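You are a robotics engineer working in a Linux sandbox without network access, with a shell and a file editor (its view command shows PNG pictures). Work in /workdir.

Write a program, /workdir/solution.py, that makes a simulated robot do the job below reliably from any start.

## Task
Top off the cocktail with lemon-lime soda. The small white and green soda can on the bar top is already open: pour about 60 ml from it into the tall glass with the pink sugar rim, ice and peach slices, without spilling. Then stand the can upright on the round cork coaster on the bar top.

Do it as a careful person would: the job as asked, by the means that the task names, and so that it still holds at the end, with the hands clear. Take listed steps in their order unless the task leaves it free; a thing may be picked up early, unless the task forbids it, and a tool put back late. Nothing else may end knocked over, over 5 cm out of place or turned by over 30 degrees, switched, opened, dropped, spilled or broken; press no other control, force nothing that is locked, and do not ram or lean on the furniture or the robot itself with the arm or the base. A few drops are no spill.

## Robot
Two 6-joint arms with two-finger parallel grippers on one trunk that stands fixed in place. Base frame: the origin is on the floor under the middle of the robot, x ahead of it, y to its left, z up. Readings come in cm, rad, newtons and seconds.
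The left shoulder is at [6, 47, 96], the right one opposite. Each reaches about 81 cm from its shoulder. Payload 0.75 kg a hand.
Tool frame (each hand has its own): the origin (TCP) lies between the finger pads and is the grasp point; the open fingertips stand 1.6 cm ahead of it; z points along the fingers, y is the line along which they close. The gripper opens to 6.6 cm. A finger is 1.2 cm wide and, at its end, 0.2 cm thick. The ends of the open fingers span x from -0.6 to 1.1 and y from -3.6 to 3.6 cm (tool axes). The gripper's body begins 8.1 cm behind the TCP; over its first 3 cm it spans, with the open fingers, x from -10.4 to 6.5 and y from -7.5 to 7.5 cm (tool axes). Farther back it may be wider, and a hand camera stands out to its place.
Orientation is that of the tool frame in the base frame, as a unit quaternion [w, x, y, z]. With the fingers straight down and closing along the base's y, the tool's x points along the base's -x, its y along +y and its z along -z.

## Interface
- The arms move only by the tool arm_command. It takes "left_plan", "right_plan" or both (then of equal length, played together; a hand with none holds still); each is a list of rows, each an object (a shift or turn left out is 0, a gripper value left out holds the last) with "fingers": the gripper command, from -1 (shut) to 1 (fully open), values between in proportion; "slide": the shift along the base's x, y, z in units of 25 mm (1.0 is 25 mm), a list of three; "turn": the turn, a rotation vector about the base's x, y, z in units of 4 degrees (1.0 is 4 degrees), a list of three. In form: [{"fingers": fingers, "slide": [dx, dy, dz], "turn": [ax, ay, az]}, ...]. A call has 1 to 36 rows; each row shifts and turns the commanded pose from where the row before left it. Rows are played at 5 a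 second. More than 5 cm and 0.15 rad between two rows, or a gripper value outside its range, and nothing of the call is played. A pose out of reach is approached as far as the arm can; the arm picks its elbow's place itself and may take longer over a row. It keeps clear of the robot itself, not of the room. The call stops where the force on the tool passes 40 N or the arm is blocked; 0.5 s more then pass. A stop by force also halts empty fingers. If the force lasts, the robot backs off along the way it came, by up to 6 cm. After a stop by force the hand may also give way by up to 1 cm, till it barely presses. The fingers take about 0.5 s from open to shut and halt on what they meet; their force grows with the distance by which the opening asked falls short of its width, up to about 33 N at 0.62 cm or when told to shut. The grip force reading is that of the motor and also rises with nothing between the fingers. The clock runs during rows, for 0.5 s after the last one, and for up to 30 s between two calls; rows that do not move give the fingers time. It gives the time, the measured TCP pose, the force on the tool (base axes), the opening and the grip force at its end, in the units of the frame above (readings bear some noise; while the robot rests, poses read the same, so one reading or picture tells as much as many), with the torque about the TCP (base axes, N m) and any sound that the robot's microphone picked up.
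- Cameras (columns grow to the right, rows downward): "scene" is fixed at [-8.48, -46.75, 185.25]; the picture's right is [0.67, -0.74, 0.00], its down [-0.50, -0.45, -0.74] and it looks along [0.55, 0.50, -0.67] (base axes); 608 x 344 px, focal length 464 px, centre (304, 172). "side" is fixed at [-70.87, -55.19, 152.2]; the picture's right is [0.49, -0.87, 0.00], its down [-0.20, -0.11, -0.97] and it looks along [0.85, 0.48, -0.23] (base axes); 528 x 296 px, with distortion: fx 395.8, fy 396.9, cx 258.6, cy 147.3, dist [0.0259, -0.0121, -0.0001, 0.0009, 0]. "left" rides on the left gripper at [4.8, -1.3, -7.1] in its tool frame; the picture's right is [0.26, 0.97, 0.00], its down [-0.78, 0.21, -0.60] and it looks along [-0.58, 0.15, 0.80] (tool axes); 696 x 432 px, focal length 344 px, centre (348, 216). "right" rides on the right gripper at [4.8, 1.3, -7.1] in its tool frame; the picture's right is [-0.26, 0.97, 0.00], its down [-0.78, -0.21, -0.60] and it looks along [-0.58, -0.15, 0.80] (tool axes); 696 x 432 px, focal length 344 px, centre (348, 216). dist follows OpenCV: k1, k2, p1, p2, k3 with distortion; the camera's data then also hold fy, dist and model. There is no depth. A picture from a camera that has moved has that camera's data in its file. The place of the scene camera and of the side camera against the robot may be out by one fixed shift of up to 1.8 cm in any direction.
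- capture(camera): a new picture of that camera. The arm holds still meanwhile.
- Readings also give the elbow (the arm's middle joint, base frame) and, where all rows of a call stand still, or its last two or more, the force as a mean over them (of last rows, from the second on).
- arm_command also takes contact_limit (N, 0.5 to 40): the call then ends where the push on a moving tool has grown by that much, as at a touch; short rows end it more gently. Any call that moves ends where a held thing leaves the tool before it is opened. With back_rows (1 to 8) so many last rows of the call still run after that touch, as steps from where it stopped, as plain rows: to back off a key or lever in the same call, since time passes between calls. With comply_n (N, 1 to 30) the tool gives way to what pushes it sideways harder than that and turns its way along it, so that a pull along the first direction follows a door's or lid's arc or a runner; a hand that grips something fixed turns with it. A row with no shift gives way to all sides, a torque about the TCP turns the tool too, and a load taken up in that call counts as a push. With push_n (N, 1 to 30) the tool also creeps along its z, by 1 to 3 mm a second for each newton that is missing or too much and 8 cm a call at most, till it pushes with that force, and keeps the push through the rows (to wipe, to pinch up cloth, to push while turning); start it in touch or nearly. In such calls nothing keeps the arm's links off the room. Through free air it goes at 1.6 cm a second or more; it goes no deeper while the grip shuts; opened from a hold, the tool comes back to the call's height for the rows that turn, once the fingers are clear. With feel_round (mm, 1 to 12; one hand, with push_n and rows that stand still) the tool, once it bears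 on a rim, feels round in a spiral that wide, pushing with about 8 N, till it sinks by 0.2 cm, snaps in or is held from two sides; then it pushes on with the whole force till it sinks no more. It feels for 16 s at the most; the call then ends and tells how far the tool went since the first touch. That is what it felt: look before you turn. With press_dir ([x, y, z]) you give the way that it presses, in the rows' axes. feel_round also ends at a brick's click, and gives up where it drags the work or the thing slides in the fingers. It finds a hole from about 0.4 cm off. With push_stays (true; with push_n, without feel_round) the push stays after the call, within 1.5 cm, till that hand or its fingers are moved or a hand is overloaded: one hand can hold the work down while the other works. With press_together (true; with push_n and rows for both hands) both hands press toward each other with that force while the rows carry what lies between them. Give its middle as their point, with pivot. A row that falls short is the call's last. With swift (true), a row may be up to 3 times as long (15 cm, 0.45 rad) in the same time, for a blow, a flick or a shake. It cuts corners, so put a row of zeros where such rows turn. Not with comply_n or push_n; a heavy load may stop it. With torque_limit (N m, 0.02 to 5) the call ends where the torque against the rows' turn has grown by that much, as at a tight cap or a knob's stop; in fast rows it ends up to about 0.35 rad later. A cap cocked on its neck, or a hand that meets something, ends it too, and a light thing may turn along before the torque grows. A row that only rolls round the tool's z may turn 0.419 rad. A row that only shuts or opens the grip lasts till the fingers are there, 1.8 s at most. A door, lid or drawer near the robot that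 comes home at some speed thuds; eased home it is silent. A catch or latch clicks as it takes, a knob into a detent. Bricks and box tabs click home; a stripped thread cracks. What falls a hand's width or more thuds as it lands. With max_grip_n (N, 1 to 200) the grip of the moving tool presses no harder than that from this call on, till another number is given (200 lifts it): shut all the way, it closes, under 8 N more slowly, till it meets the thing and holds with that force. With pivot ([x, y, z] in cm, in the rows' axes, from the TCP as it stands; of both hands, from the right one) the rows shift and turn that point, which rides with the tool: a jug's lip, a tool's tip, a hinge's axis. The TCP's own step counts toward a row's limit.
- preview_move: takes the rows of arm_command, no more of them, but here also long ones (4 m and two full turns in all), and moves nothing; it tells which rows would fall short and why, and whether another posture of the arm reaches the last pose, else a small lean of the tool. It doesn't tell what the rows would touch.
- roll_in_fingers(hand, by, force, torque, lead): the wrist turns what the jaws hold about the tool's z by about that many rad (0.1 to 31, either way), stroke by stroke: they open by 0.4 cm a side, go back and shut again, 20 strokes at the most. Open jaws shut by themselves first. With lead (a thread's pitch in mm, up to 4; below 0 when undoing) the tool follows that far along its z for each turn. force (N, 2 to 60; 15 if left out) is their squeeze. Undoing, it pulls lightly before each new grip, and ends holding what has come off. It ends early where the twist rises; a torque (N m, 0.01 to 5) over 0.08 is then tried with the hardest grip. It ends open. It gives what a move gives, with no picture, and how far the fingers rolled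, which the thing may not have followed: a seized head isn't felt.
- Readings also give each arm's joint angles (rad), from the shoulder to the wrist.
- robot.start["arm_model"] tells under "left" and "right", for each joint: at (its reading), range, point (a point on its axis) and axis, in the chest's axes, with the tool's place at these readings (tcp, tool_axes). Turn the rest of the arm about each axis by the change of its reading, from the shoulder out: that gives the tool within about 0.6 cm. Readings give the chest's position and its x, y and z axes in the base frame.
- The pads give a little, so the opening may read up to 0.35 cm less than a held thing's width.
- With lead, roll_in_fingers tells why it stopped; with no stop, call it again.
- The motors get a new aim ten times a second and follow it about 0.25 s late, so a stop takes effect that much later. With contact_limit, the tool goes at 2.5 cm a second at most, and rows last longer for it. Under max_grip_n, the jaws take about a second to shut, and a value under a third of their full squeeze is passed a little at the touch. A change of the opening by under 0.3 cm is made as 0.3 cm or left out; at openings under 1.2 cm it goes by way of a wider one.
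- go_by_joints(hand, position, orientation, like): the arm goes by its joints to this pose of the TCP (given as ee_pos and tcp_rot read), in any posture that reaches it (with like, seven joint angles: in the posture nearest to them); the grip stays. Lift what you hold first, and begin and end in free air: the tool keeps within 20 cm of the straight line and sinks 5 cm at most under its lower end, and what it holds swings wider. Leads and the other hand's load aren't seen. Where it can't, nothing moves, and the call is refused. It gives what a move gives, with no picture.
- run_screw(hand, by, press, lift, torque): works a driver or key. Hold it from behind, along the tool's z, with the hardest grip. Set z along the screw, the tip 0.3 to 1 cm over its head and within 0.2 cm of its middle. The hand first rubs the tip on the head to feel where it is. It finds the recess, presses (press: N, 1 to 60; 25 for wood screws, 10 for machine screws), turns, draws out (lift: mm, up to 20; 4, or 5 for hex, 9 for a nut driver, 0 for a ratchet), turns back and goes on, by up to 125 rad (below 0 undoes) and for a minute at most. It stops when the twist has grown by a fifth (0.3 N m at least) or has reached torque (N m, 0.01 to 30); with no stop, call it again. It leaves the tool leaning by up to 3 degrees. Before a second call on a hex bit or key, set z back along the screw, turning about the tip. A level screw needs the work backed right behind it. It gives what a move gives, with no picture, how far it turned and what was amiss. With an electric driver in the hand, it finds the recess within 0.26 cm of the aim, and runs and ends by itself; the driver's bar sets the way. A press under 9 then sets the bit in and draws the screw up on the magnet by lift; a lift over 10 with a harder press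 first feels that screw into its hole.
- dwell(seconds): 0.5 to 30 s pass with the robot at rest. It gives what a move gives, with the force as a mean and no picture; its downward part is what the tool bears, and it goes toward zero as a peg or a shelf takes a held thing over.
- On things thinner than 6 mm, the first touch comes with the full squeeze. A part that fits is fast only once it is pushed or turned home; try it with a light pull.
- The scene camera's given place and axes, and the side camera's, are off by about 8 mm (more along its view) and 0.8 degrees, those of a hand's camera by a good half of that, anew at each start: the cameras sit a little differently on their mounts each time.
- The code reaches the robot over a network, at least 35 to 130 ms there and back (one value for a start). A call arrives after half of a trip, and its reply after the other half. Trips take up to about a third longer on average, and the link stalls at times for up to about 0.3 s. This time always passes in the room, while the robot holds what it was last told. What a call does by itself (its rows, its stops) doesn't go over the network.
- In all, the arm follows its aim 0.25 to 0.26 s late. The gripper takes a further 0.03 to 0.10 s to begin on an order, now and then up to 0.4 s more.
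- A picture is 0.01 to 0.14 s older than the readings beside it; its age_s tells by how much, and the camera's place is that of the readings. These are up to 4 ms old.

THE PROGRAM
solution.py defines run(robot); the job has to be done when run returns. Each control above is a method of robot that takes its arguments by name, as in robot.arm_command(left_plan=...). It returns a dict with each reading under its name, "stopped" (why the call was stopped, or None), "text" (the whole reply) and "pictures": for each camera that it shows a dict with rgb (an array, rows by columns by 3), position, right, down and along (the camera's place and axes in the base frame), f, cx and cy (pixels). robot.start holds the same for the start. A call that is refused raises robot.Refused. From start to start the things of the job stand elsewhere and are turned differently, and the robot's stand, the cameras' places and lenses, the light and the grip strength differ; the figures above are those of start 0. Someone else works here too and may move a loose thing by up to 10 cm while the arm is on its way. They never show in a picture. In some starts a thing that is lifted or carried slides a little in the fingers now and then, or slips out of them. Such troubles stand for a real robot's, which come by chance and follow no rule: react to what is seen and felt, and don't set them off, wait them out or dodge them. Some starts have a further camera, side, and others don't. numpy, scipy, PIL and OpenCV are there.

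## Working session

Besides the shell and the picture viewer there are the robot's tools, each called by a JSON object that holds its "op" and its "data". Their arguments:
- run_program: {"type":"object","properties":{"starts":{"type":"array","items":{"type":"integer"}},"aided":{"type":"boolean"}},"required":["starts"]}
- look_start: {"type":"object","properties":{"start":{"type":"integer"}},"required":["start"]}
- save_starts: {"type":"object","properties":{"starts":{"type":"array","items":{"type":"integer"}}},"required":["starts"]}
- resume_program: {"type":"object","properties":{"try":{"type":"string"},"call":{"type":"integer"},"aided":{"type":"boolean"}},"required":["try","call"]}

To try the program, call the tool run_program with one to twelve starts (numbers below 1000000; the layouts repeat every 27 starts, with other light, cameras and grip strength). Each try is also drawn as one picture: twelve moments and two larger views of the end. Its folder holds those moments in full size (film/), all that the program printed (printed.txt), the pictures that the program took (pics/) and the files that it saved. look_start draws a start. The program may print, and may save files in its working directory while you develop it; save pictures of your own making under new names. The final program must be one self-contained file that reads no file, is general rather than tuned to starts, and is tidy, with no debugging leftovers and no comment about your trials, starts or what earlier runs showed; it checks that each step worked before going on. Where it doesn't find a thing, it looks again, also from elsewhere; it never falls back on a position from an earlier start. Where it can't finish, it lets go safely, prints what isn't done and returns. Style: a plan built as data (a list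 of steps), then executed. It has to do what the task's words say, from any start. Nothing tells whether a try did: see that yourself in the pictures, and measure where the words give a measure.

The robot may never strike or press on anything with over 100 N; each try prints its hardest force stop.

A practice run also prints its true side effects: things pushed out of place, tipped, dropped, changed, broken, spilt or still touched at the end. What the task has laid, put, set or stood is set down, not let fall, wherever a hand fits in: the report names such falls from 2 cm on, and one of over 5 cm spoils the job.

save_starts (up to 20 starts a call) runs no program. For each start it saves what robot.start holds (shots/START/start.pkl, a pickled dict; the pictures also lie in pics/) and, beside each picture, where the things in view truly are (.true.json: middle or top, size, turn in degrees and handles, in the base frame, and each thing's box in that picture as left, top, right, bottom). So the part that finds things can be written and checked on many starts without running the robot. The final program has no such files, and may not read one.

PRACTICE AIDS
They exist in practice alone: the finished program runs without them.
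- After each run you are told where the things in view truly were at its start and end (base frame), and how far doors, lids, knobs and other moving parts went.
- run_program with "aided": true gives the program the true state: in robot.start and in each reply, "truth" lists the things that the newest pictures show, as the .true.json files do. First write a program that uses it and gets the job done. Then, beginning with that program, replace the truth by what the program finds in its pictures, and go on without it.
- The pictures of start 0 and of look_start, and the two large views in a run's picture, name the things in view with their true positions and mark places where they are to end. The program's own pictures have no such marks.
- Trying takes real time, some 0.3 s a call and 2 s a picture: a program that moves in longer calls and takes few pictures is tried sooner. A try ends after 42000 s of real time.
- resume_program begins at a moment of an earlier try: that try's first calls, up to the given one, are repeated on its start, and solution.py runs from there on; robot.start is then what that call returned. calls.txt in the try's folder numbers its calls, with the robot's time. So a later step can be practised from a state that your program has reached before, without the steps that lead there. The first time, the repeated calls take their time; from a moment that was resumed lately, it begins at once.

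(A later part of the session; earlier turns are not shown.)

View /workdir/view/c.png

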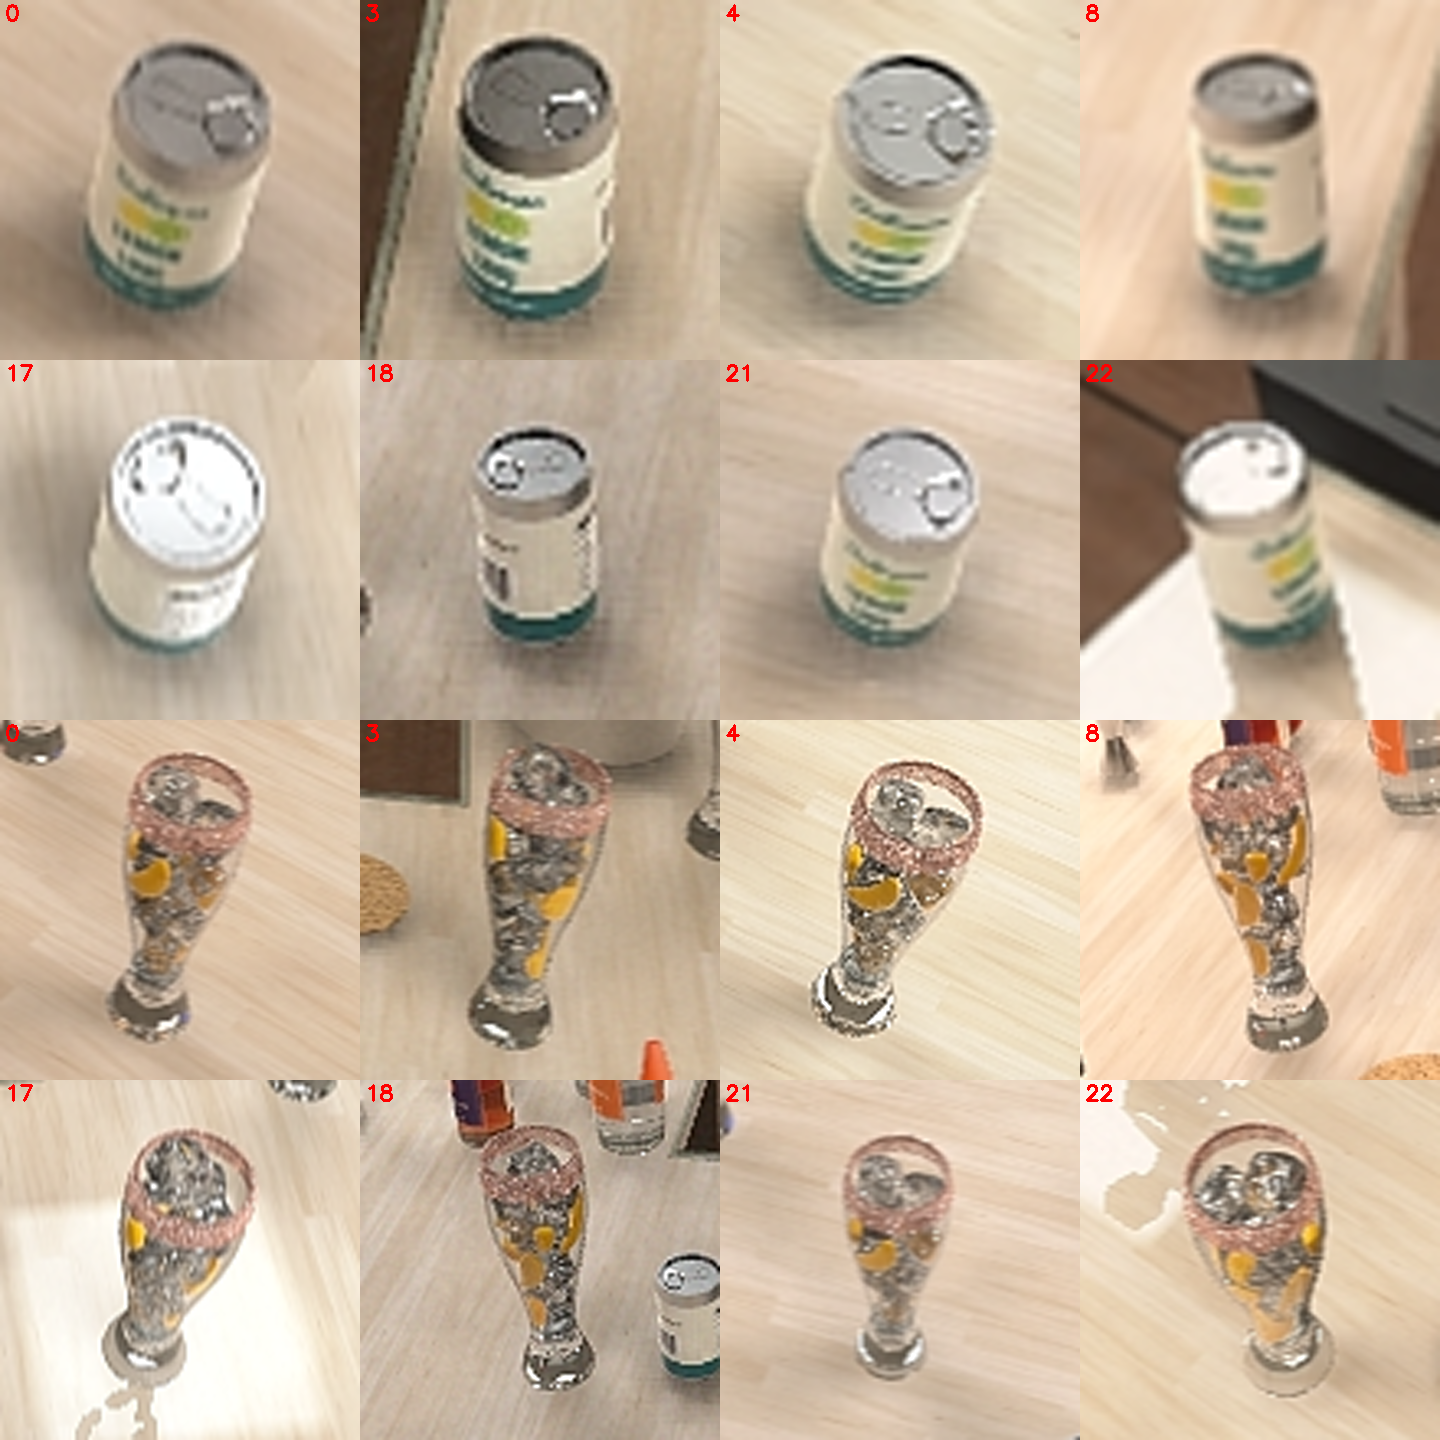

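```bash
cd /workdir; mkdir -p exp; cat > exp/lib.py <<'E'
import numpy as np, cv2, pickle, time
from scipy.spatial.transform import Rotation as Rot
np.set_printoptions(precision=2, suppress=True, linewidth=160)
UP=np.array([0,0,1.])
def unit(v):
    v=np.asarray(v,float); return v/np.linalg.norm(v)
def rotv(v): return Rot.from_rotvec(v).as_matrix()
def logr(R): return Rot.from_matrix(R).as_rotvec()
def q2m(q): return Rot.from_quat([q[1],q[2],q[3],q[0]]).as_matrix()
def m2q(R):
    q=Rot.from_matrix(R).as_quat(); return [q[3],q[0],q[1],q[2]]
def tool(az,pitch,roll=0):
    "fingers point along azimuth az, pitch below level; roll 0 = camera under the hand"
    az,pitch,roll=np.radians([az,pitch,roll])
    z=np.array([np.cos(az)*np.cos(pitch),np.sin(az)*np.cos(pitch),-np.sin(pitch)])
    y=np.array([-np.sin(az),np.cos(az),0]); x=np.cross(y,z)
    return np.c_[x,y,z]@rotv([0,0,roll])
class Kin:
    def __init__(s,start,h):
        m=start['arm_model'][h]; c=np.array(start['chest position'])
        s.at=np.array(m['at']); s.rng=np.array(m['range']); s.pt=np.array(m['point'])+c; s.ax=np.array(m['axis'],float)
        s.tcp=np.array(m['tcp'])+c; s.R0=np.array(m['tool_axes']).T
        s.idx=[i for i in range(7) if np.linalg.norm(s.ax[i])>0]
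    def fk(s,q,full=False):
        R=np.eye(3); t=np.zeros(3); P=[];A=[]
        for i in s.idx:
            p=R@s.pt[i]+t; a=R@unit(s.ax[i]); P.append(p);A.append(a)
            D=rotv(a*(q[i]-s.at[i])); R=D@R; t=D@(t-p)+p
        if full: return R@s.tcp+t,R@s.R0,np.array(P),np.array(A)
        return R@s.tcp+t,R@s.R0
    def ik(s,p,R,q0,n=60):
        q=np.array(q0,float)
        for _ in range(n):
            pp,RR,P,A=s.fk(q,True)
            e=np.r_[(p-pp)/30,logr(R@RR.T)]
            if np.linalg.norm(e)<1e-4: break
            J=np.vstack([np.cross(A,pp-P).T/30,A.T])
            d=J.T@np.linalg.solve(J@J.T+1e-3*np.eye(6),e)
            d*=min(1,0.4/np.abs(d).max())
            q[s.idx]+=d; q=np.clip(q,s.rng[:,0],s.rng[:,1])
        return q,np.linalg.norm(e)
class Arm:
    def __init__(s,robot,h):
        s.r=robot;s.h=h;s.kin=Kin(robot.start,h); s.read(robot.start); s.cp,s.cR=s.p.copy(),s.R.copy()
    def read(s,o):
        h=s.h; s.o=o
        s.p=np.array(o[h+'_ee_pos']); s.R=q2m(o[h+'_tcp_rot']); s.q=np.array(o[h+'_joint angles']); s.w=o[h+'_grip_width']; s.F=np.array(o[h+'_contact_force'])
    def cmd(s,rows,**k):
        o=s.r.arm_command(**{s.h+'_plan':rows},**k); s.read(o); return o
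    def rows(s,p,R,speed=2.0,rate=5.,fingers=None):
        d=p-s.cp; w=logr(R@s.cR.T)
        n=max(1,int(np.ceil(max(np.linalg.norm(d)/speed,np.degrees(np.linalg.norm(w))/rate))))
        row={'slide':list(map(float,d/n/2.5)),'turn':list(map(float,np.degrees(w)/n/4))}
        if fingers is not None: row['fingers']=fingers
        return [dict(row) for _ in range(n)]
    def move(s,p,R=None,speed=2.0,rate=5.,fingers=None,**k):
        p=np.array(p,float); R=s.cR if R is None else R
        rows=s.rows(p,R,speed,rate,fingers)
        for i in range(0,len(rows),36):
            o=s.cmd(rows[i:i+36],**k)
            if o['stopped']: print('STOP',o['stopped']); break
        s.cp,s.cR=p.copy(),R.copy()
        s.rep('move'); return o
    def rep(s,n): print(n,s.h,'t',s.o['clock'],'cmd',s.cp,'err',s.p-s.cp,'rot',np.degrees(logr(s.R@s.cR.T)),'F',s.F,'q',s.q,'w',s.w)
    def joints(s,p,R,like=None):
        k={} if like is None else {'like':list(map(float,like))}
        o=s.r.go_by_joints(hand=s.h,position=list(map(float,p)),orientation=list(map(float,m2q(R))),**k)
        s.read(o); s.cp,s.cR=np.array(p,float),R.copy(); s.rep('joints'); return o
def truth(o,name):
    for t in o['truth']:
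        if t['name']==name: return t
def cam_axes(h):
    sg=-1 if h=='left' else 1
    return np.array([4.8,1.3*sg,-7.1]),np.array([[-.26*sg,.97,0],[-.78,-.21*sg,-.6],[-.58,-.15*sg,.8]]).T
def aim(h,pt,dist,R):
    c,C=cam_axes(h)
    return np.array(pt)-dist*(R@C[:,2])-R@c
E
cat > exp/e1.py <<'E'
def run(robot):
    st=robot.start
    print(st.keys())
    print(st['truth'][:4])
    can=np.array(truth(st,'lemon-lime soda can')['centre']); gl=np.array(truth(st,'sugar-rimmed glass')['centre'])
    R=Arm(robot,'right'); L=Arm(robot,'left')
    o=R.move(R.cp+[0,0,8]); print(o['text']); print(o.keys(), o['pictures'].keys())
    for i in range(3):
        o=R.cmd([{'slide':[0,0,0]}]*2); R.rep('still')
    top=can+[0,0,5]
    T=tool(40,90)
    R.move(aim('right',top,22,T),T)
    o=robot.capture(camera='right'); print(o['text']); print(o['truth'][:3])
    R.move(aim('right',top,15,T),T)
    o=robot.capture(camera='right')
    T=tool(-55,36)
    p=aim('left',gl,30,T)
    L.move(p+[0,0,15],T)
    o=robot.capture(camera='left')
    L.move(p+[0,0,3],T)
    o=robot.capture(camera='left')
    o=robot.capture(camera='scene')
    print(robot.preview_move(left_plan=[{'slide':[1,0,0]}])['text'])
E
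cat exp/lib.py exp/e1.py > solution.py
```

```text
(no output)
```

{"op": "run_program", "data": {"starts": [1], "aided": true}}

```text
start 1: the program ran to its end; ended at 18 s after 14 calls; force stops 0; side effects: none; picture: runs/003_start1/film.png
truly, at the start (base frame, cm): lemon-lime soda can middle [35.7, -16.2, 99.4], turned 162.0 degrees; sugar-rimmed glass middle [54.4, -16.2, 105.8], turned 90.0 degrees; coaster middle [45.5, 4.7, 94.8], turned -95.0 degrees; pour spout middle [56.0, -51.8, 124.6], turned 114.0 degrees; peach vodka bottle middle [56.0, -51.8, 108.8], turned 114.0 degrees; paper straw middle [57.0, 46.3, 105.3], turned 166.0 degrees; paper straw middle [57.2, 44.9, 105.3], turned -165.0 degrees; paper straw middle [57.3, 47.1, 105.3], turned 154.0 degrees; paper straw middle [57.8, 47.9, 105.3], turned 143.0 degrees; paper straw middle [57.8, 43.8, 105.3], turned -132.0 degrees; paper straw middle [58.5, 48.5, 105.3], turned 130.0 degrees; paper straw middle [59.8, 48.9, 105.3], turned 96.0 degrees; pint glass middle [60.1, 45.9, 102.0], turned 90.0 degrees; paper straw middle [61.8, 43.4, 105.3], turned -46.0 degrees; paper straw middle [62.5, 44.0, 105.3], turned -35.0 degrees; pour spout middle [61.0, -62.0, 125.2], turned 114.0 degrees
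truly, at the end (base frame, cm): lemon-lime soda can middle [35.7, -16.2, 99.4], turned 162.0 degrees; sugar-rimmed glass middle [54.4, -16.2, 105.8], turned 90.0 degrees; coaster middle [45.5, 4.7, 94.8], turned -95.0 degrees; ring pull middle [36.5, -16.5, 104.2], turned to -0.0 degrees (shut 0.0, open 85.0); scored flap middle [35.0, -16.0, 103.3], turned to 80.0 degrees (shut 0.0, open 80.0); ice cube middle [53.7, -14.9, 116.6], turned 97.0 degrees; ice cube middle [58.5, 21.6, 100.1], turned 48.0 degrees; ice cube middle [61.1, 20.3, 99.2], turned 108.0 degrees; ice cube middle [63.5, 21.0, 101.2], turned 84.0 degrees; ice cube middle [61.4, 23.7, 99.3], turned 106.0 degrees; plain tall glass middle [73.0, 8.5, 105.8], turned 90.0 degrees; ice cube middle [67.2, 20.6, 101.5], turned 123.0 degrees; ice cube middle [60.4, 26.7, 99.4], turned -135.0 degrees; ice bucket middle [63.5, 26.0, 100.5], turned 90.0 degrees; ice cube middle [64.0, 27.4, 100.6], turned 156.0 degrees; ice cube middle [67.9, 21.9, 96.3], turned 50.0 degrees
truly, parts that move: ring pull turns from 0 (shut) to 85 (open) degrees: -0 at the start, -0 to -0 on the way, -0 at the end; scored flap turns from 0 (shut) to 80 (open) degrees: 80 at the start, 80 to 80 on the way, 80 at the end
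_tcp_rot: [-0.002, 0.0, 1.0, -0.001]
right_contact_force: [-9.9, 1.4, -13.0]
right_wrist_torque: [-0.06, -0.22, -0.1]
right_grip_width: 6.59
right_grasp_force: 0.0
right_joint angles: [-0.002, -0.211, 0.0, 1.171, -0.002, 2.187, -0.003]
right_elbow: [5.5, -47.0, 126.62]
right joints allow a turn about the tool's z of: [2.967, -2.967]
chest position: [0.0, 0.0, 96.01]
chest axes: [[1.0, 0.0, 0.0], [0.0, 1.0, 0.0], [0.0, 0.0, 1.0]]
dict_keys(['stopped', 'text', 'clock', 'left_ee_pos', 'left_tcp_rot', 'left_contact_force', 'left_wrist_torque', 'left_grip_width', 'left_grasp_force', 'left_joint angles', 'left_elbow', 'right_ee_pos', 'right_tcp_rot', 'right_contact_force', 'right_wrist_torque', 'right_grip_width', 'right_grasp_force', 'right_joint angles', 'right_elbow', "right joints allow a turn about the tool's z of", 'chest position', 'chest axes', 'truth', 'pictures']) dict_keys([])
still right t 2.6 cmd [ 30.04 -47.   123.85] err [-0.05 -0.08  0.1 ] rot [-0.   -0.23 -0.11] F [ -9.5   0.6 -14.2] q [-0.   -0.21  0.    1.16 -0.    2.19 -0.  ] w 6.59
still right t 3.6 cmd [ 30.04 -47.   123.85] err [-0.04 -0.08  0.12] rot [-0.   -0.23 -0.23] F [ -8.5   1.  -12.6] q [-0.   -0.21  0.    1.16 -0.    2.19 -0.  ] w 6.59
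still right t 4.7 cmd [ 30.04 -47.   123.85] err [-0.04 -0.08  0.13] rot [-0.   -0.23 -0.23] F [ -7.9   0.  -11.1] q [-0.   -0.21  0.    1.16 -0.    2.19 -0.  ] w 6.59
move right t 8.3 cmd [ 28.32 -19.78 114.9 ] err [-0.12 -0.35 -0.26] rot [ 0.04 -0.11 -0.59] F [ -8.7 -10.   -9. ] q [ 0.88  0.    0.    1.27 -0.    1.86  0.19] w 6.59
taken
[{'name': 'lemon-lime soda can', 'centre': [35.7, -16.2, 99.4], 'size': [5.7, 5.7, 9.9], 'yaw': 162.0, 'tilt': 0, 'foot_top_z': [94.5, 104.4]}, {'name': 'sugar-rimmed glass', 'centre': [54.4, -16.2, 105.8], 'size': [7.9, 7.9, 22.6], 'yaw': 90.0, 'tilt': 0, 'foot_top_z': [94.5, 117.1]}, {'name': 'coaster', 'centre': [45.5, 4.7, 94.8], 'size': [10.0, 10.0, 0.6], 'yaw': -95.0, 'tilt': 0, 'foot_top_z': [94.5, 95.1]}]
move right t 9.9 cmd [ 32.1  -17.98 109.3 ] err [-0.08 -0.12  0.36] rot [ 0.37 -0.35 -0.23] F [0.1 1.3 4.9] q [ 0.84  0.1   0.    1.32 -0.    1.71  0.14] w 6.59
move left t 15.7 cmd [ 39.69  -0.77 120.54] err [ 0.14  0.38 -0.78] rot [0.87 0.48 0.38] F [ -9.9  15.  -10.4] q [ 0.95  0.26  0.    1.03  0.    0.93 -0.01] w 6.59
move left t 17.7 cmd [ 39.69  -0.77 108.54] err [ 0.34 -0.06 -1.66] rot [1.52 0.95 0.15] F [  9.2 -13.5   4.4] q [ 0.95  0.25  0.    1.47  0.01  0.51 -0.02] w 6.59
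every row is in reach
```

```bash
cd /workdir; ls -R runs/003_start1; cat runs/003_start1/calls.txt; head -c 3000 runs/003_start1/printed.txt; cat runs/003_start1/pics/*right*.json
```

```text
runs/003_start1:
calls.txt
film
film.png
pics
printed.txt
solution.py

runs/003_start1/film:
00_0s.png
01_0s.png
02_8s.png
03_8s.png
04_8s.png
05_16s.png
06_16s.png
07_18s.png
08_18s.png
09_18s.png
10_18s.png
11_18s.png

runs/003_start1/pics:
000_left.json
000_left.png
000_right.json
000_right.png
000_scene.json
000_scene.png
000_side.json
000_side.png
007_right.json
007_right.png
009_right.json
009_right.png
012_left.json
012_left.png
014_left.json
014_left.png
015_scene.json
015_scene.png
1 1.4 s arm_command
2 2.6 s arm_command
3 3.6 s arm_command
4 4.7 s arm_command
5 8.3 s arm_command
6 8.4 s capture
7 9.9 s arm_command
8 10.1 s capture
9 15.7 s arm_command
10 15.9 s capture
11 17.7 s arm_command
12 17.9 s capture
13 18.0 s capture
14 18.2 s preview_move
dict_keys(['stopped', 'text', 'clock', 'left_ee_pos', 'left_tcp_rot', 'left_contact_force', 'left_wrist_torque', 'left_grip_width', 'left_grasp_force', 'left_joint angles', 'left_elbow', 'right_ee_pos', 'right_tcp_rot', 'right_contact_force', 'right_wrist_torque', 'right_grip_width', 'right_grasp_force', 'right_joint angles', 'right_elbow', 'chest position', 'chest axes', 'truth', 'pictures', 'arm_model'])
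[{'name': 'lemon-lime soda can', 'centre': [35.7, -16.2, 99.4], 'size': [5.7, 5.7, 9.9], 'yaw': 162.0, 'tilt': 0, 'foot_top_z': [94.5, 104.4]}, {'name': 'sugar-rimmed glass', 'centre': [54.4, -16.2, 105.8], 'size': [7.9, 7.9, 22.6], 'yaw': 90.0, 'tilt': 0, 'foot_top_z': [94.5, 117.1]}, {'name': 'coaster', 'centre': [45.5, 4.7, 94.8], 'size': [10.0, 10.0, 0.6], 'yaw': -95.0, 'tilt': 0, 'foot_top_z': [94.5, 95.1]}, {'name': 'pour spout', 'centre': [56.0, -51.8, 124.6], 'size': [3.0, 3.0, 7.2], 'yaw': 114.0, 'tilt': 0, 'foot_top_z': [121.0, 128.2]}]
move right t 1.4 cmd [ 30.04 -47.   123.85] err [-0.02 -0.08 -0.03] rot [-0.   -0.23 -0.11] F [ -9.9   1.4 -13. ] q [-0.   -0.21  0.    1.17 -0.    2.19 -0.  ] w 6.59
clock: 1.4
left_ee_pos: [30.06, 47.01, 115.78]
left_tcp_rot: [-0.004, 0.001, 1.0, -0.002]
left_contact_force: [0.5, -0.9, 1.5]
left_wrist_torque: [0.08, 0.0, 0.05]
left_grip_width: 6.59
left_grasp_force: 0.1
left_joint angles: [-0.002, -0.335, 0.0, 1.585, 0.003, 1.901, -0.003]
left_elbow: [1.7, 47.0, 126.3]
right_ee_pos: [30.02, -47.08, 123.82]
right_tcp_rot: [-0.002, 0.0, 1.0, -0.001]
right_contact_force: [-9.9, 1.4, -13.0]
right_wrist_torque: [-0.06, -0.22, -0.1]
right_grip_width: 6.59
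right_grasp_force: 0.0
right_joint angles: [-0.002, -0.211, 0.0, 1.171, -0.002, 2.187, -0.003]
right_elbow: [5.5, -47.0, 126.62]
right joints allow a turn about the tool's z of: [2.967, -2.967]
chest position: [0.0, 0.0, 96.01]
chest axes: [[1.0, 0.0, 0.0], [0.0, 1.0, 0.0], [0.0, 0.0, 1.0]]
dict_keys(['stopped', 'text', 'clock', 'left_ee_pos', 'left_tcp_rot', 'left_contact_force', 'left_wrist_torque', 'left_grip_width', 'left_grasp_force', 'left_joint angles', 'left_elbow', 'right_ee_pos', 'right_tcp_rot', 'right_contact_force', 'right_wrist_torque', 'right_grip_width', 'right_grasp_force', 'right_joint angles', 'right_elbow', "right joints allow a turn about the tool's z of", 'chest position', 'chest axes', 'truth', 'pictures']) dict_keys([])
still right t 2.6 cmd [ 30.04 -47.   123.85] err [-0.05 -0.08  0.1 ] rot [-0.   -0.23 -0.11] F [ -9.5   0.6 -14.2] q [-0.   -0.21  0.    1.16 -0.    2.19 -0.  ] w 6.59
still right t 3.6 cmd [ 30.04 -47.   123.85] err [-0.04 -0.08  0.12] rot [-0.   -0.23 -0.23] F [ -8.5   1.  -12.6] q [-0.   -0.21  0.    1.16 -0.    2.19 -0.  ] w 6.59
still right t 4.7 cmd [ 30.04 -47.   123.85] err [-0.04 -0.08  0.13] rot [-0.   -0.23 -0.23] F [ -7.9   0.  -11.1] q [-0.   -0.21  0.    1.16 -0.    2.19 -0.  ] w 6.59
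move right t 8.3 cmd [ 28.32 -19.78 114.9 ] err [-0.12 -0.35 -0.26] rot [ 0.04 -0.11 -0.59] F [ -8.7 -10.   -9. ] q [ 0{"position": [25.25, -45.74, 122.99], "right": [0.2536, 0.9673, -0.003], "down": [0.7797, -0.2025, 0.5926], "along": [0.5725, -0.1526, -0.8055], "f": 343.6, "cx": 348.0, "cy": 216.0, "age_s": 0.047}{"position": [23.67, -22.17, 121.69], "right": [-0.4175, 0.9086, -0.001], "down": [0.7275, 0.3349, 0.5988], "along": [0.5444, 0.2493, -0.801], "f": 343.6, "cx": 348.0, "cy": 216.0, "age_s": 0.035}{"position": [27.48, -20.23, 116.7], "right": [-0.4227, 0.9062, 0.0022], "down": [0.7228, 0.3357, 0.6041], "along": [0.5467, 0.257, -0.7969], "f": 343.6, "cx": 348.0, "cy": 216.0, "age_s": 0.047}
```

View /workdir/runs/003_start1/film.png

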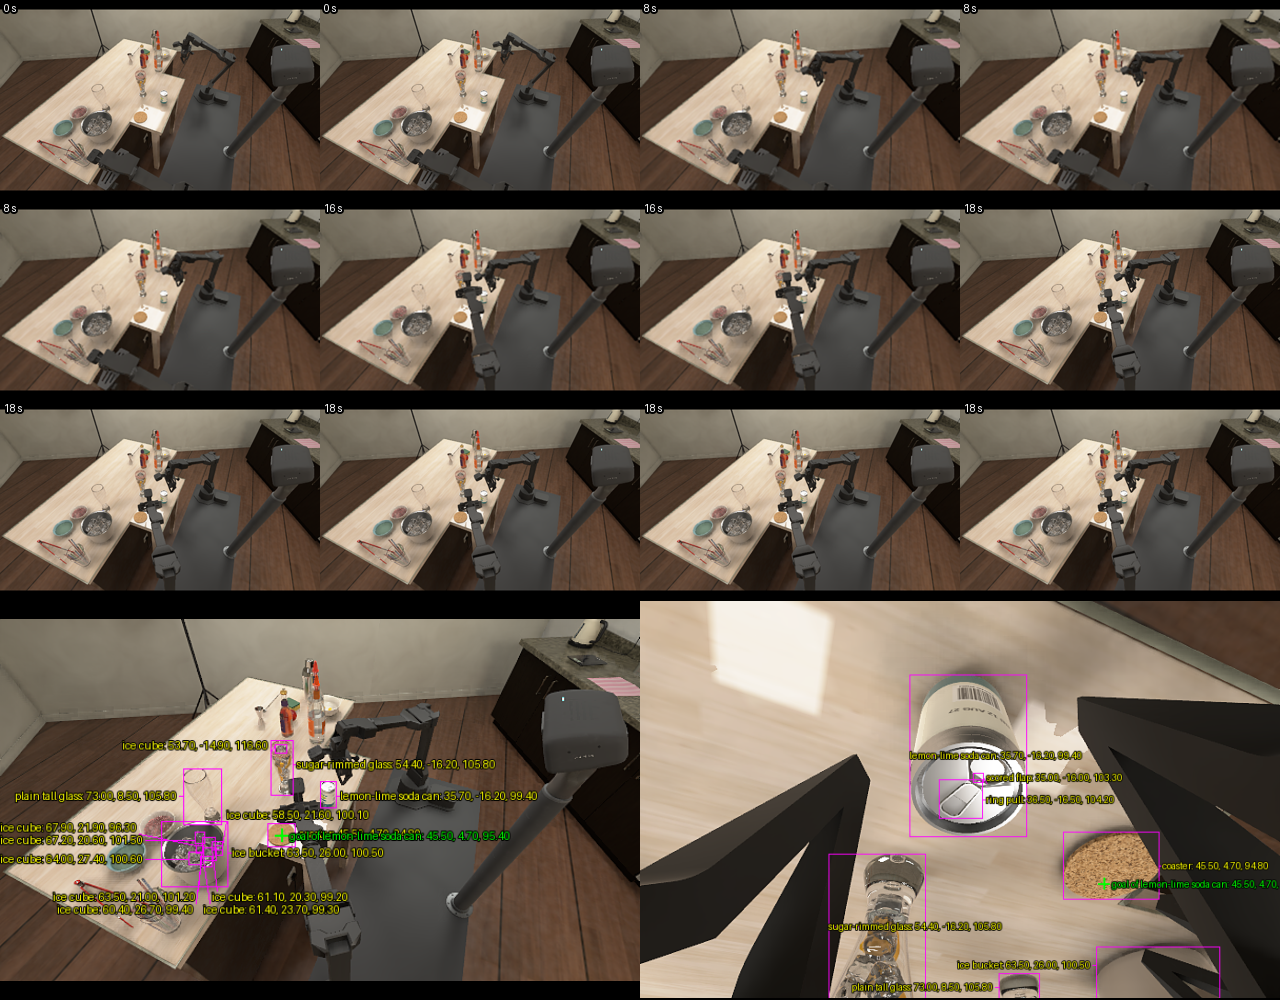

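```bash
cd /workdir; python3 - <<'E'
import cv2,numpy as np
d='runs/003_start1/pics/'
a=[cv2.imread(d+n) for n in ['007_right.png','009_right.png','012_left.png','014_left.png']]
top=np.hstack(a[:2]); bot=np.hstack(a[2:])
z1=cv2.resize(a[1][100:316,200:548],None,fx=2,fy=2,interpolation=cv2.INTER_CUBIC)
z2=cv2.resize(a[3][100:316,200:548],None,fx=2,fy=2,interpolation=cv2.INTER_CUBIC)
cv2.imwrite('view/a.png',np.vstack([top,bot,np.hstack([z1,z2])]))
E
```

```text
(no output)
```

View /workdir/view/a.png

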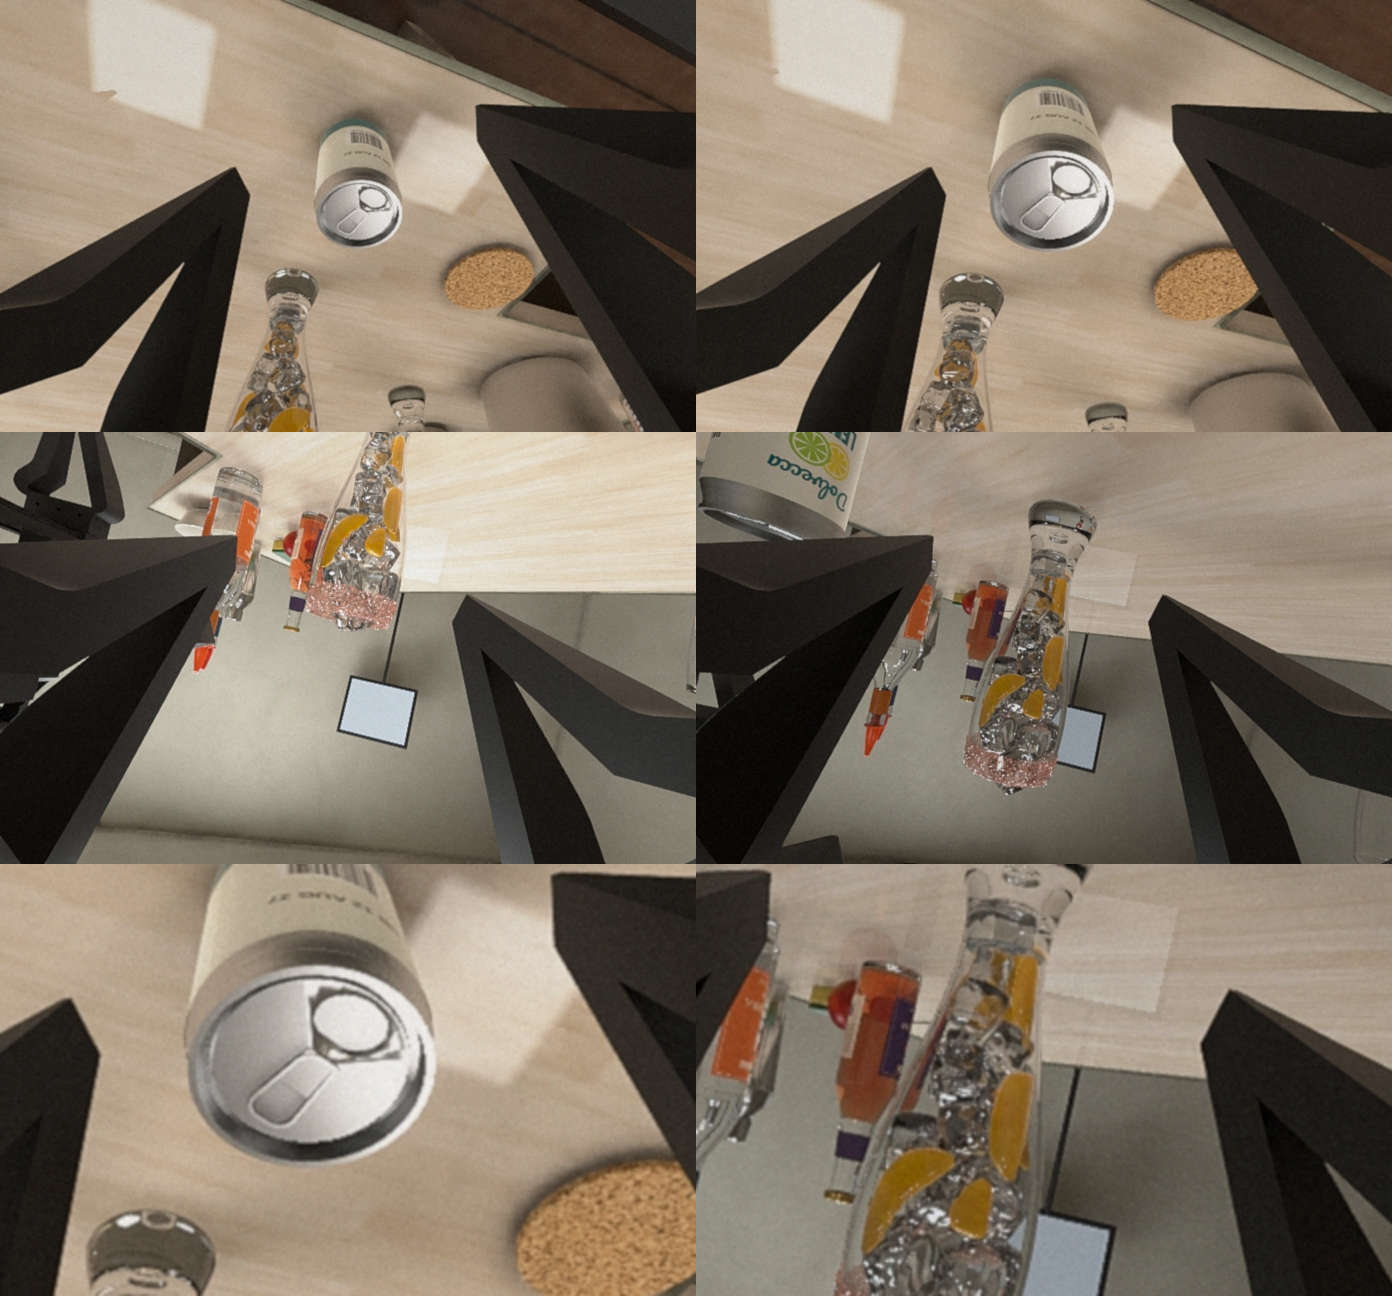

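```bash
cd /workdir; cat > exp/e2.py <<'E'
def settle(A,p,R=None,n=2):
    p=np.array(p,float); R=A.cR.copy() if R is None else R
    A.move(p,R)
    for i in range(n):
        if np.linalg.norm(A.p-p)<0.2: break
        A.move(A.cp+(p-A.p),rotv(logr(R@A.R.T))@A.cR)
def run(robot):
    st=robot.start
    c=truth(st,'lemon-lime soda can')
    can=np.array(c['centre']); gl=np.array(truth(st,'sugar-rimmed glass')['centre'])
    R=Arm(robot,'right'); L=Arm(robot,'left')
    az=c['yaw']-90
    T=tool(az,30)
    fw=np.array([np.cos(np.radians(az)),np.sin(np.radians(az)),0])
    g=can+[0,0,0.6]+fw*0.3
    R.move(g-fw*9+[0,0,14],T)
    settle(R,g-fw*7+[0,0,1],T)
    robot.capture(camera='right')
    settle(R,g,T)
    robot.capture(camera='right')
    o=R.cmd([{'fingers':-1}]*6,max_grip_n=15); print(o['text'])
    o=robot.capture(camera='right'); print(o['truth'])
    R.move(R.cp+[0,0,20],speed=1.5)
    o=robot.capture(camera='right'); c=truth(o,'lemon-lime soda can'); print(c, R.p)
    # can frame: x mouth, z up
    y=np.radians(c['yaw']); C=rotv([0,0,y])
    Ct=R.R.T@C; ct=R.R.T@(np.array(c['centre'])-R.p)
    lip=ct+Ct@[2.5,0,4.95]
    TL=tool(-60,40)
    L.move(aim('left',gl+[0,0,11],28,TL)+[0,0,6],TL)
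    L.move(aim('left',gl+[0,0,11],28,TL),TL)
    pa=np.radians(115); pd=np.array([np.cos(pa),np.sin(pa),0])
    def pose(th,h,back):
        Cw=rotv([0,0,pa])@rotv([0,np.radians(th),0]); Rw=Cw@Ct.T
        return np.array([gl[0],gl[1],117.1+h])-pd*back-Rw@lip,Rw
    R.move(*pose(0,8,6),speed=1.5)
    R.move(*pose(30,7,2),speed=1.5,rate=3)
    for th in range(40,100,4):
        h=np.interp(th,[40,60,80],[6,4,3])
        o=R.move(*pose(th,h,1.0),rate=2)
        print(th,[l for l in o['text'].split('\n') if not l.startswith(('left','right','chest'))])
        o=robot.capture(camera='left'); print(truth(o,'lemon-lime soda can'),truth(o,'sugar-rimmed glass'))
        if th in (60,80): robot.capture(camera='right')
    R.move(*pose(40,6,1.0),rate=5)
    R.move(*pose(0,8,6),rate=5)
    o=robot.capture(camera='left'); print(o['truth'])
    o=robot.capture(camera='scene')
E
cat exp/lib.py exp/e2.py > solution.py
```

```text
(no output)
```

{"op": "run_program", "data": {"starts": [1], "aided": true}}

```text
start 1: the program ran to its end; ended at 57 s after 51 calls; force stops 0; side effects: drink peach was pushed out of place; soda is still touched; picture: runs/004_start1/film.png
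truly, at the start (base frame, cm): lemon-lime soda can middle [35.7, -16.2, 99.4], turned 162.0 degrees; sugar-rimmed glass middle [54.4, -16.2, 105.8], turned 90.0 degrees; coaster middle [45.5, 4.7, 94.8], turned -95.0 degrees; pour spout middle [56.0, -51.8, 124.6], turned 114.0 degrees; peach vodka bottle middle [56.0, -51.8, 108.8], turned 114.0 degrees; paper straw middle [57.0, 46.3, 105.3], turned 166.0 degrees; paper straw middle [57.2, 44.9, 105.3], turned -165.0 degrees; paper straw middle [57.3, 47.1, 105.3], turned 154.0 degrees; paper straw middle [57.8, 47.9, 105.3], turned 143.0 degrees; paper straw middle [57.8, 43.8, 105.3], turned -132.0 degrees; paper straw middle [58.5, 48.5, 105.3], turned 130.0 degrees; paper straw middle [59.8, 48.9, 105.3], turned 96.0 degrees; pint glass middle [60.1, 45.9, 102.0], turned 90.0 degrees; paper straw middle [61.8, 43.4, 105.3], turned -46.0 degrees; paper straw middle [62.5, 44.0, 105.3], turned -35.0 degrees; pour spout middle [61.0, -62.0, 125.2], turned 114.0 degrees
truly, at the end (base frame, cm): lemon-lime soda can middle [58.8, -23.2, 117.5], turned 117.0 degrees; sugar-rimmed glass middle [54.3, -16.1, 105.8], turned 87.0 degrees; coaster middle [45.5, 4.7, 94.8], turned -95.0 degrees; ice cube middle [53.7, -14.7, 116.5], turned 94.0 degrees; pour spout middle [56.0, -51.8, 124.6], turned 114.0 degrees; twist-off cap middle [71.5, -50.5, 117.1], turned 120.0 degrees; ice cube middle [58.5, 21.6, 100.1], turned 48.0 degrees; peach vodka bottle middle [56.0, -51.8, 108.8], turned 114.0 degrees; ice cube middle [61.1, 20.3, 99.2], turned 108.0 degrees; ice cube middle [63.5, 21.0, 101.2], turned 84.0 degrees; peach bellini bottle middle [71.5, -50.5, 105.8], turned 120.0 degrees; plain tall glass middle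 [73.0, 8.5, 105.8], turned 90.0 degrees; ice cube middle [61.4, 23.7, 99.3], turned 106.0 degrees; ice cube middle [67.2, 20.6, 101.5], turned 123.0 degrees; ice cube middle [60.4, 26.7, 99.4], turned -135.0 degrees; ice bucket middle [63.5, 26.0, 100.5], turned 90.0 degrees
truly, parts that move: ring pull turns from 0 (shut) to 85 (open) degrees: -0 at the start, -0 to -0 on the way, -0 at the end
2 cmd [ 57.21 -21.23 121.13] err [ 0.49  0.4  -1.77] rot [-1.34  1.33  0.4 ] F [-7.3 -4.9 -8.7] q [ 0.64  0.21  0.    1.23 -0.76  0.79  0.07] w 5.44
move right t 56.4 cmd [ 58.32 -23.61 120.54] err [ 0.77  0.62 -2.71] rot [-1.24  2.18  0.29] F [ 9.   5.8 -0.2] q [ 0.41  0.21  0.    1.2   0.04  0.75 -0.03] w 5.44
[{'name': 'lemon-lime soda can', 'centre': [58.8, -23.2, 117.5], 'size': [5.7, 5.7, 9.9], 'yaw': 117.0, 'tilt': 14, 'foot_top_z': [111.9, 123.1]}, {'name': 'sugar-rimmed glass', 'centre': [54.3, -16.1, 105.8], 'size': [7.9, 7.9, 22.6], 'yaw': 87.0, 'tilt': 0, 'foot_top_z': [94.5, 117.1]}, {'name': 'coaster', 'centre': [45.5, 4.7, 94.8], 'size': [10.0, 10.0, 0.6], 'yaw': -95.0, 'tilt': 0, 'foot_top_z': [94.5, 95.1]}, {'name': 'ice cube', 'centre': [53.7, -14.7, 116.5], 'size': [3.1, 3.2, 3.3], 'yaw': 94.0, 'tilt': 56, 'foot_top_z': [114.2, 118.7]}, {'name': 'ice cube', 'centre': [55.4, -14.6, 113.6], 'size': [3.2, 3.1, 3.0], 'yaw': 83.0, 'tilt': 24, 'foot_top_z': [111.4, 115.9]}, {'name': 'pour spout', 'centre': [56.0, -51.8, 124.6], 'size': [3.0, 3.0, 7.2], 'yaw': 114.0, 'tilt': 0, 'foot_top_z': [121.0, 128.2]}, {'name': 'twist-off cap', 'centre': [71.5, -50.5, 117.1], 'size': [3.2, 3.2, 0.8], 'yaw': 120.0, 'tilt': 0, 'foot_top_z': [116.7, 117.5]}, {'name': 'ice cube', 'centre': [58.5, 21.6, 100.1], 'size': [3.0, 3.0, 2.9], 'yaw': 48.0, 'tilt': 68, 'foot_top_z': [97.8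, 102.4]}, {'name': 'peach vodka bottle', 'centre': [56.0, -51.8, 108.8], 'size': [8.1, 8.1, 28.6], 'yaw': 114.0, 'tilt': 0, 'foot_top_z': [94.5, 123.1]}, {'name': 'ice cube', 'centre': [61.1, 20.3, 99.2], 'size': [2.8, 2.9, 2.8], 'yaw': 108.0, 'tilt': 16, 'foot_top_z': [97.3, 101.1]}, {'name': 'ice cube', 'centre': [63.5, 21.0, 101.2], 'size': [3.2, 3.2, 3.3], 'yaw': 84.0, 'tilt': 39, 'foot_top_z': [98.8, 103.7]}, {'name': 'peach bellini bottle', 'centre': [71.5, -50.5, 105.8], 'size': [6.0, 6.0, 22.6], 'yaw': 120.0, 'tilt': 0, 'foot_top_z': [94.5, 117.1]}, {'name': 'plain tall glass', 'centre': [73.0, 8.5, 105.8], 'size': [7.9, 7.9, 22.6], 'yaw': 90.0, 'tilt': 0, 'foot_top_z': [94.5, 117.1]}, {'name': 'ice cube', 'centre': [61.4, 23.7, 99.3], 'size': [3.4, 3.4, 3.3], 'yaw': 106.0, 'tilt': 13, 'foot_top_z': [97.2, 101.4]}, {'name': 'ice cube', 'centre': [67.2, 20.6, 101.5], 'size': [3.1, 3.1, 3.0], 'yaw': 123.0, 'tilt': 25, 'foot_top_z': [99.3, 103.7]}, {'name': 'ice cube', 'centre': [60.4, 26.7, 99.4], 'size': [3.4, 3.3, 3.0], 'yaw': -135.0, 'tilt': 95, 'foot_top_z': [97.3, 101.5]}]
```

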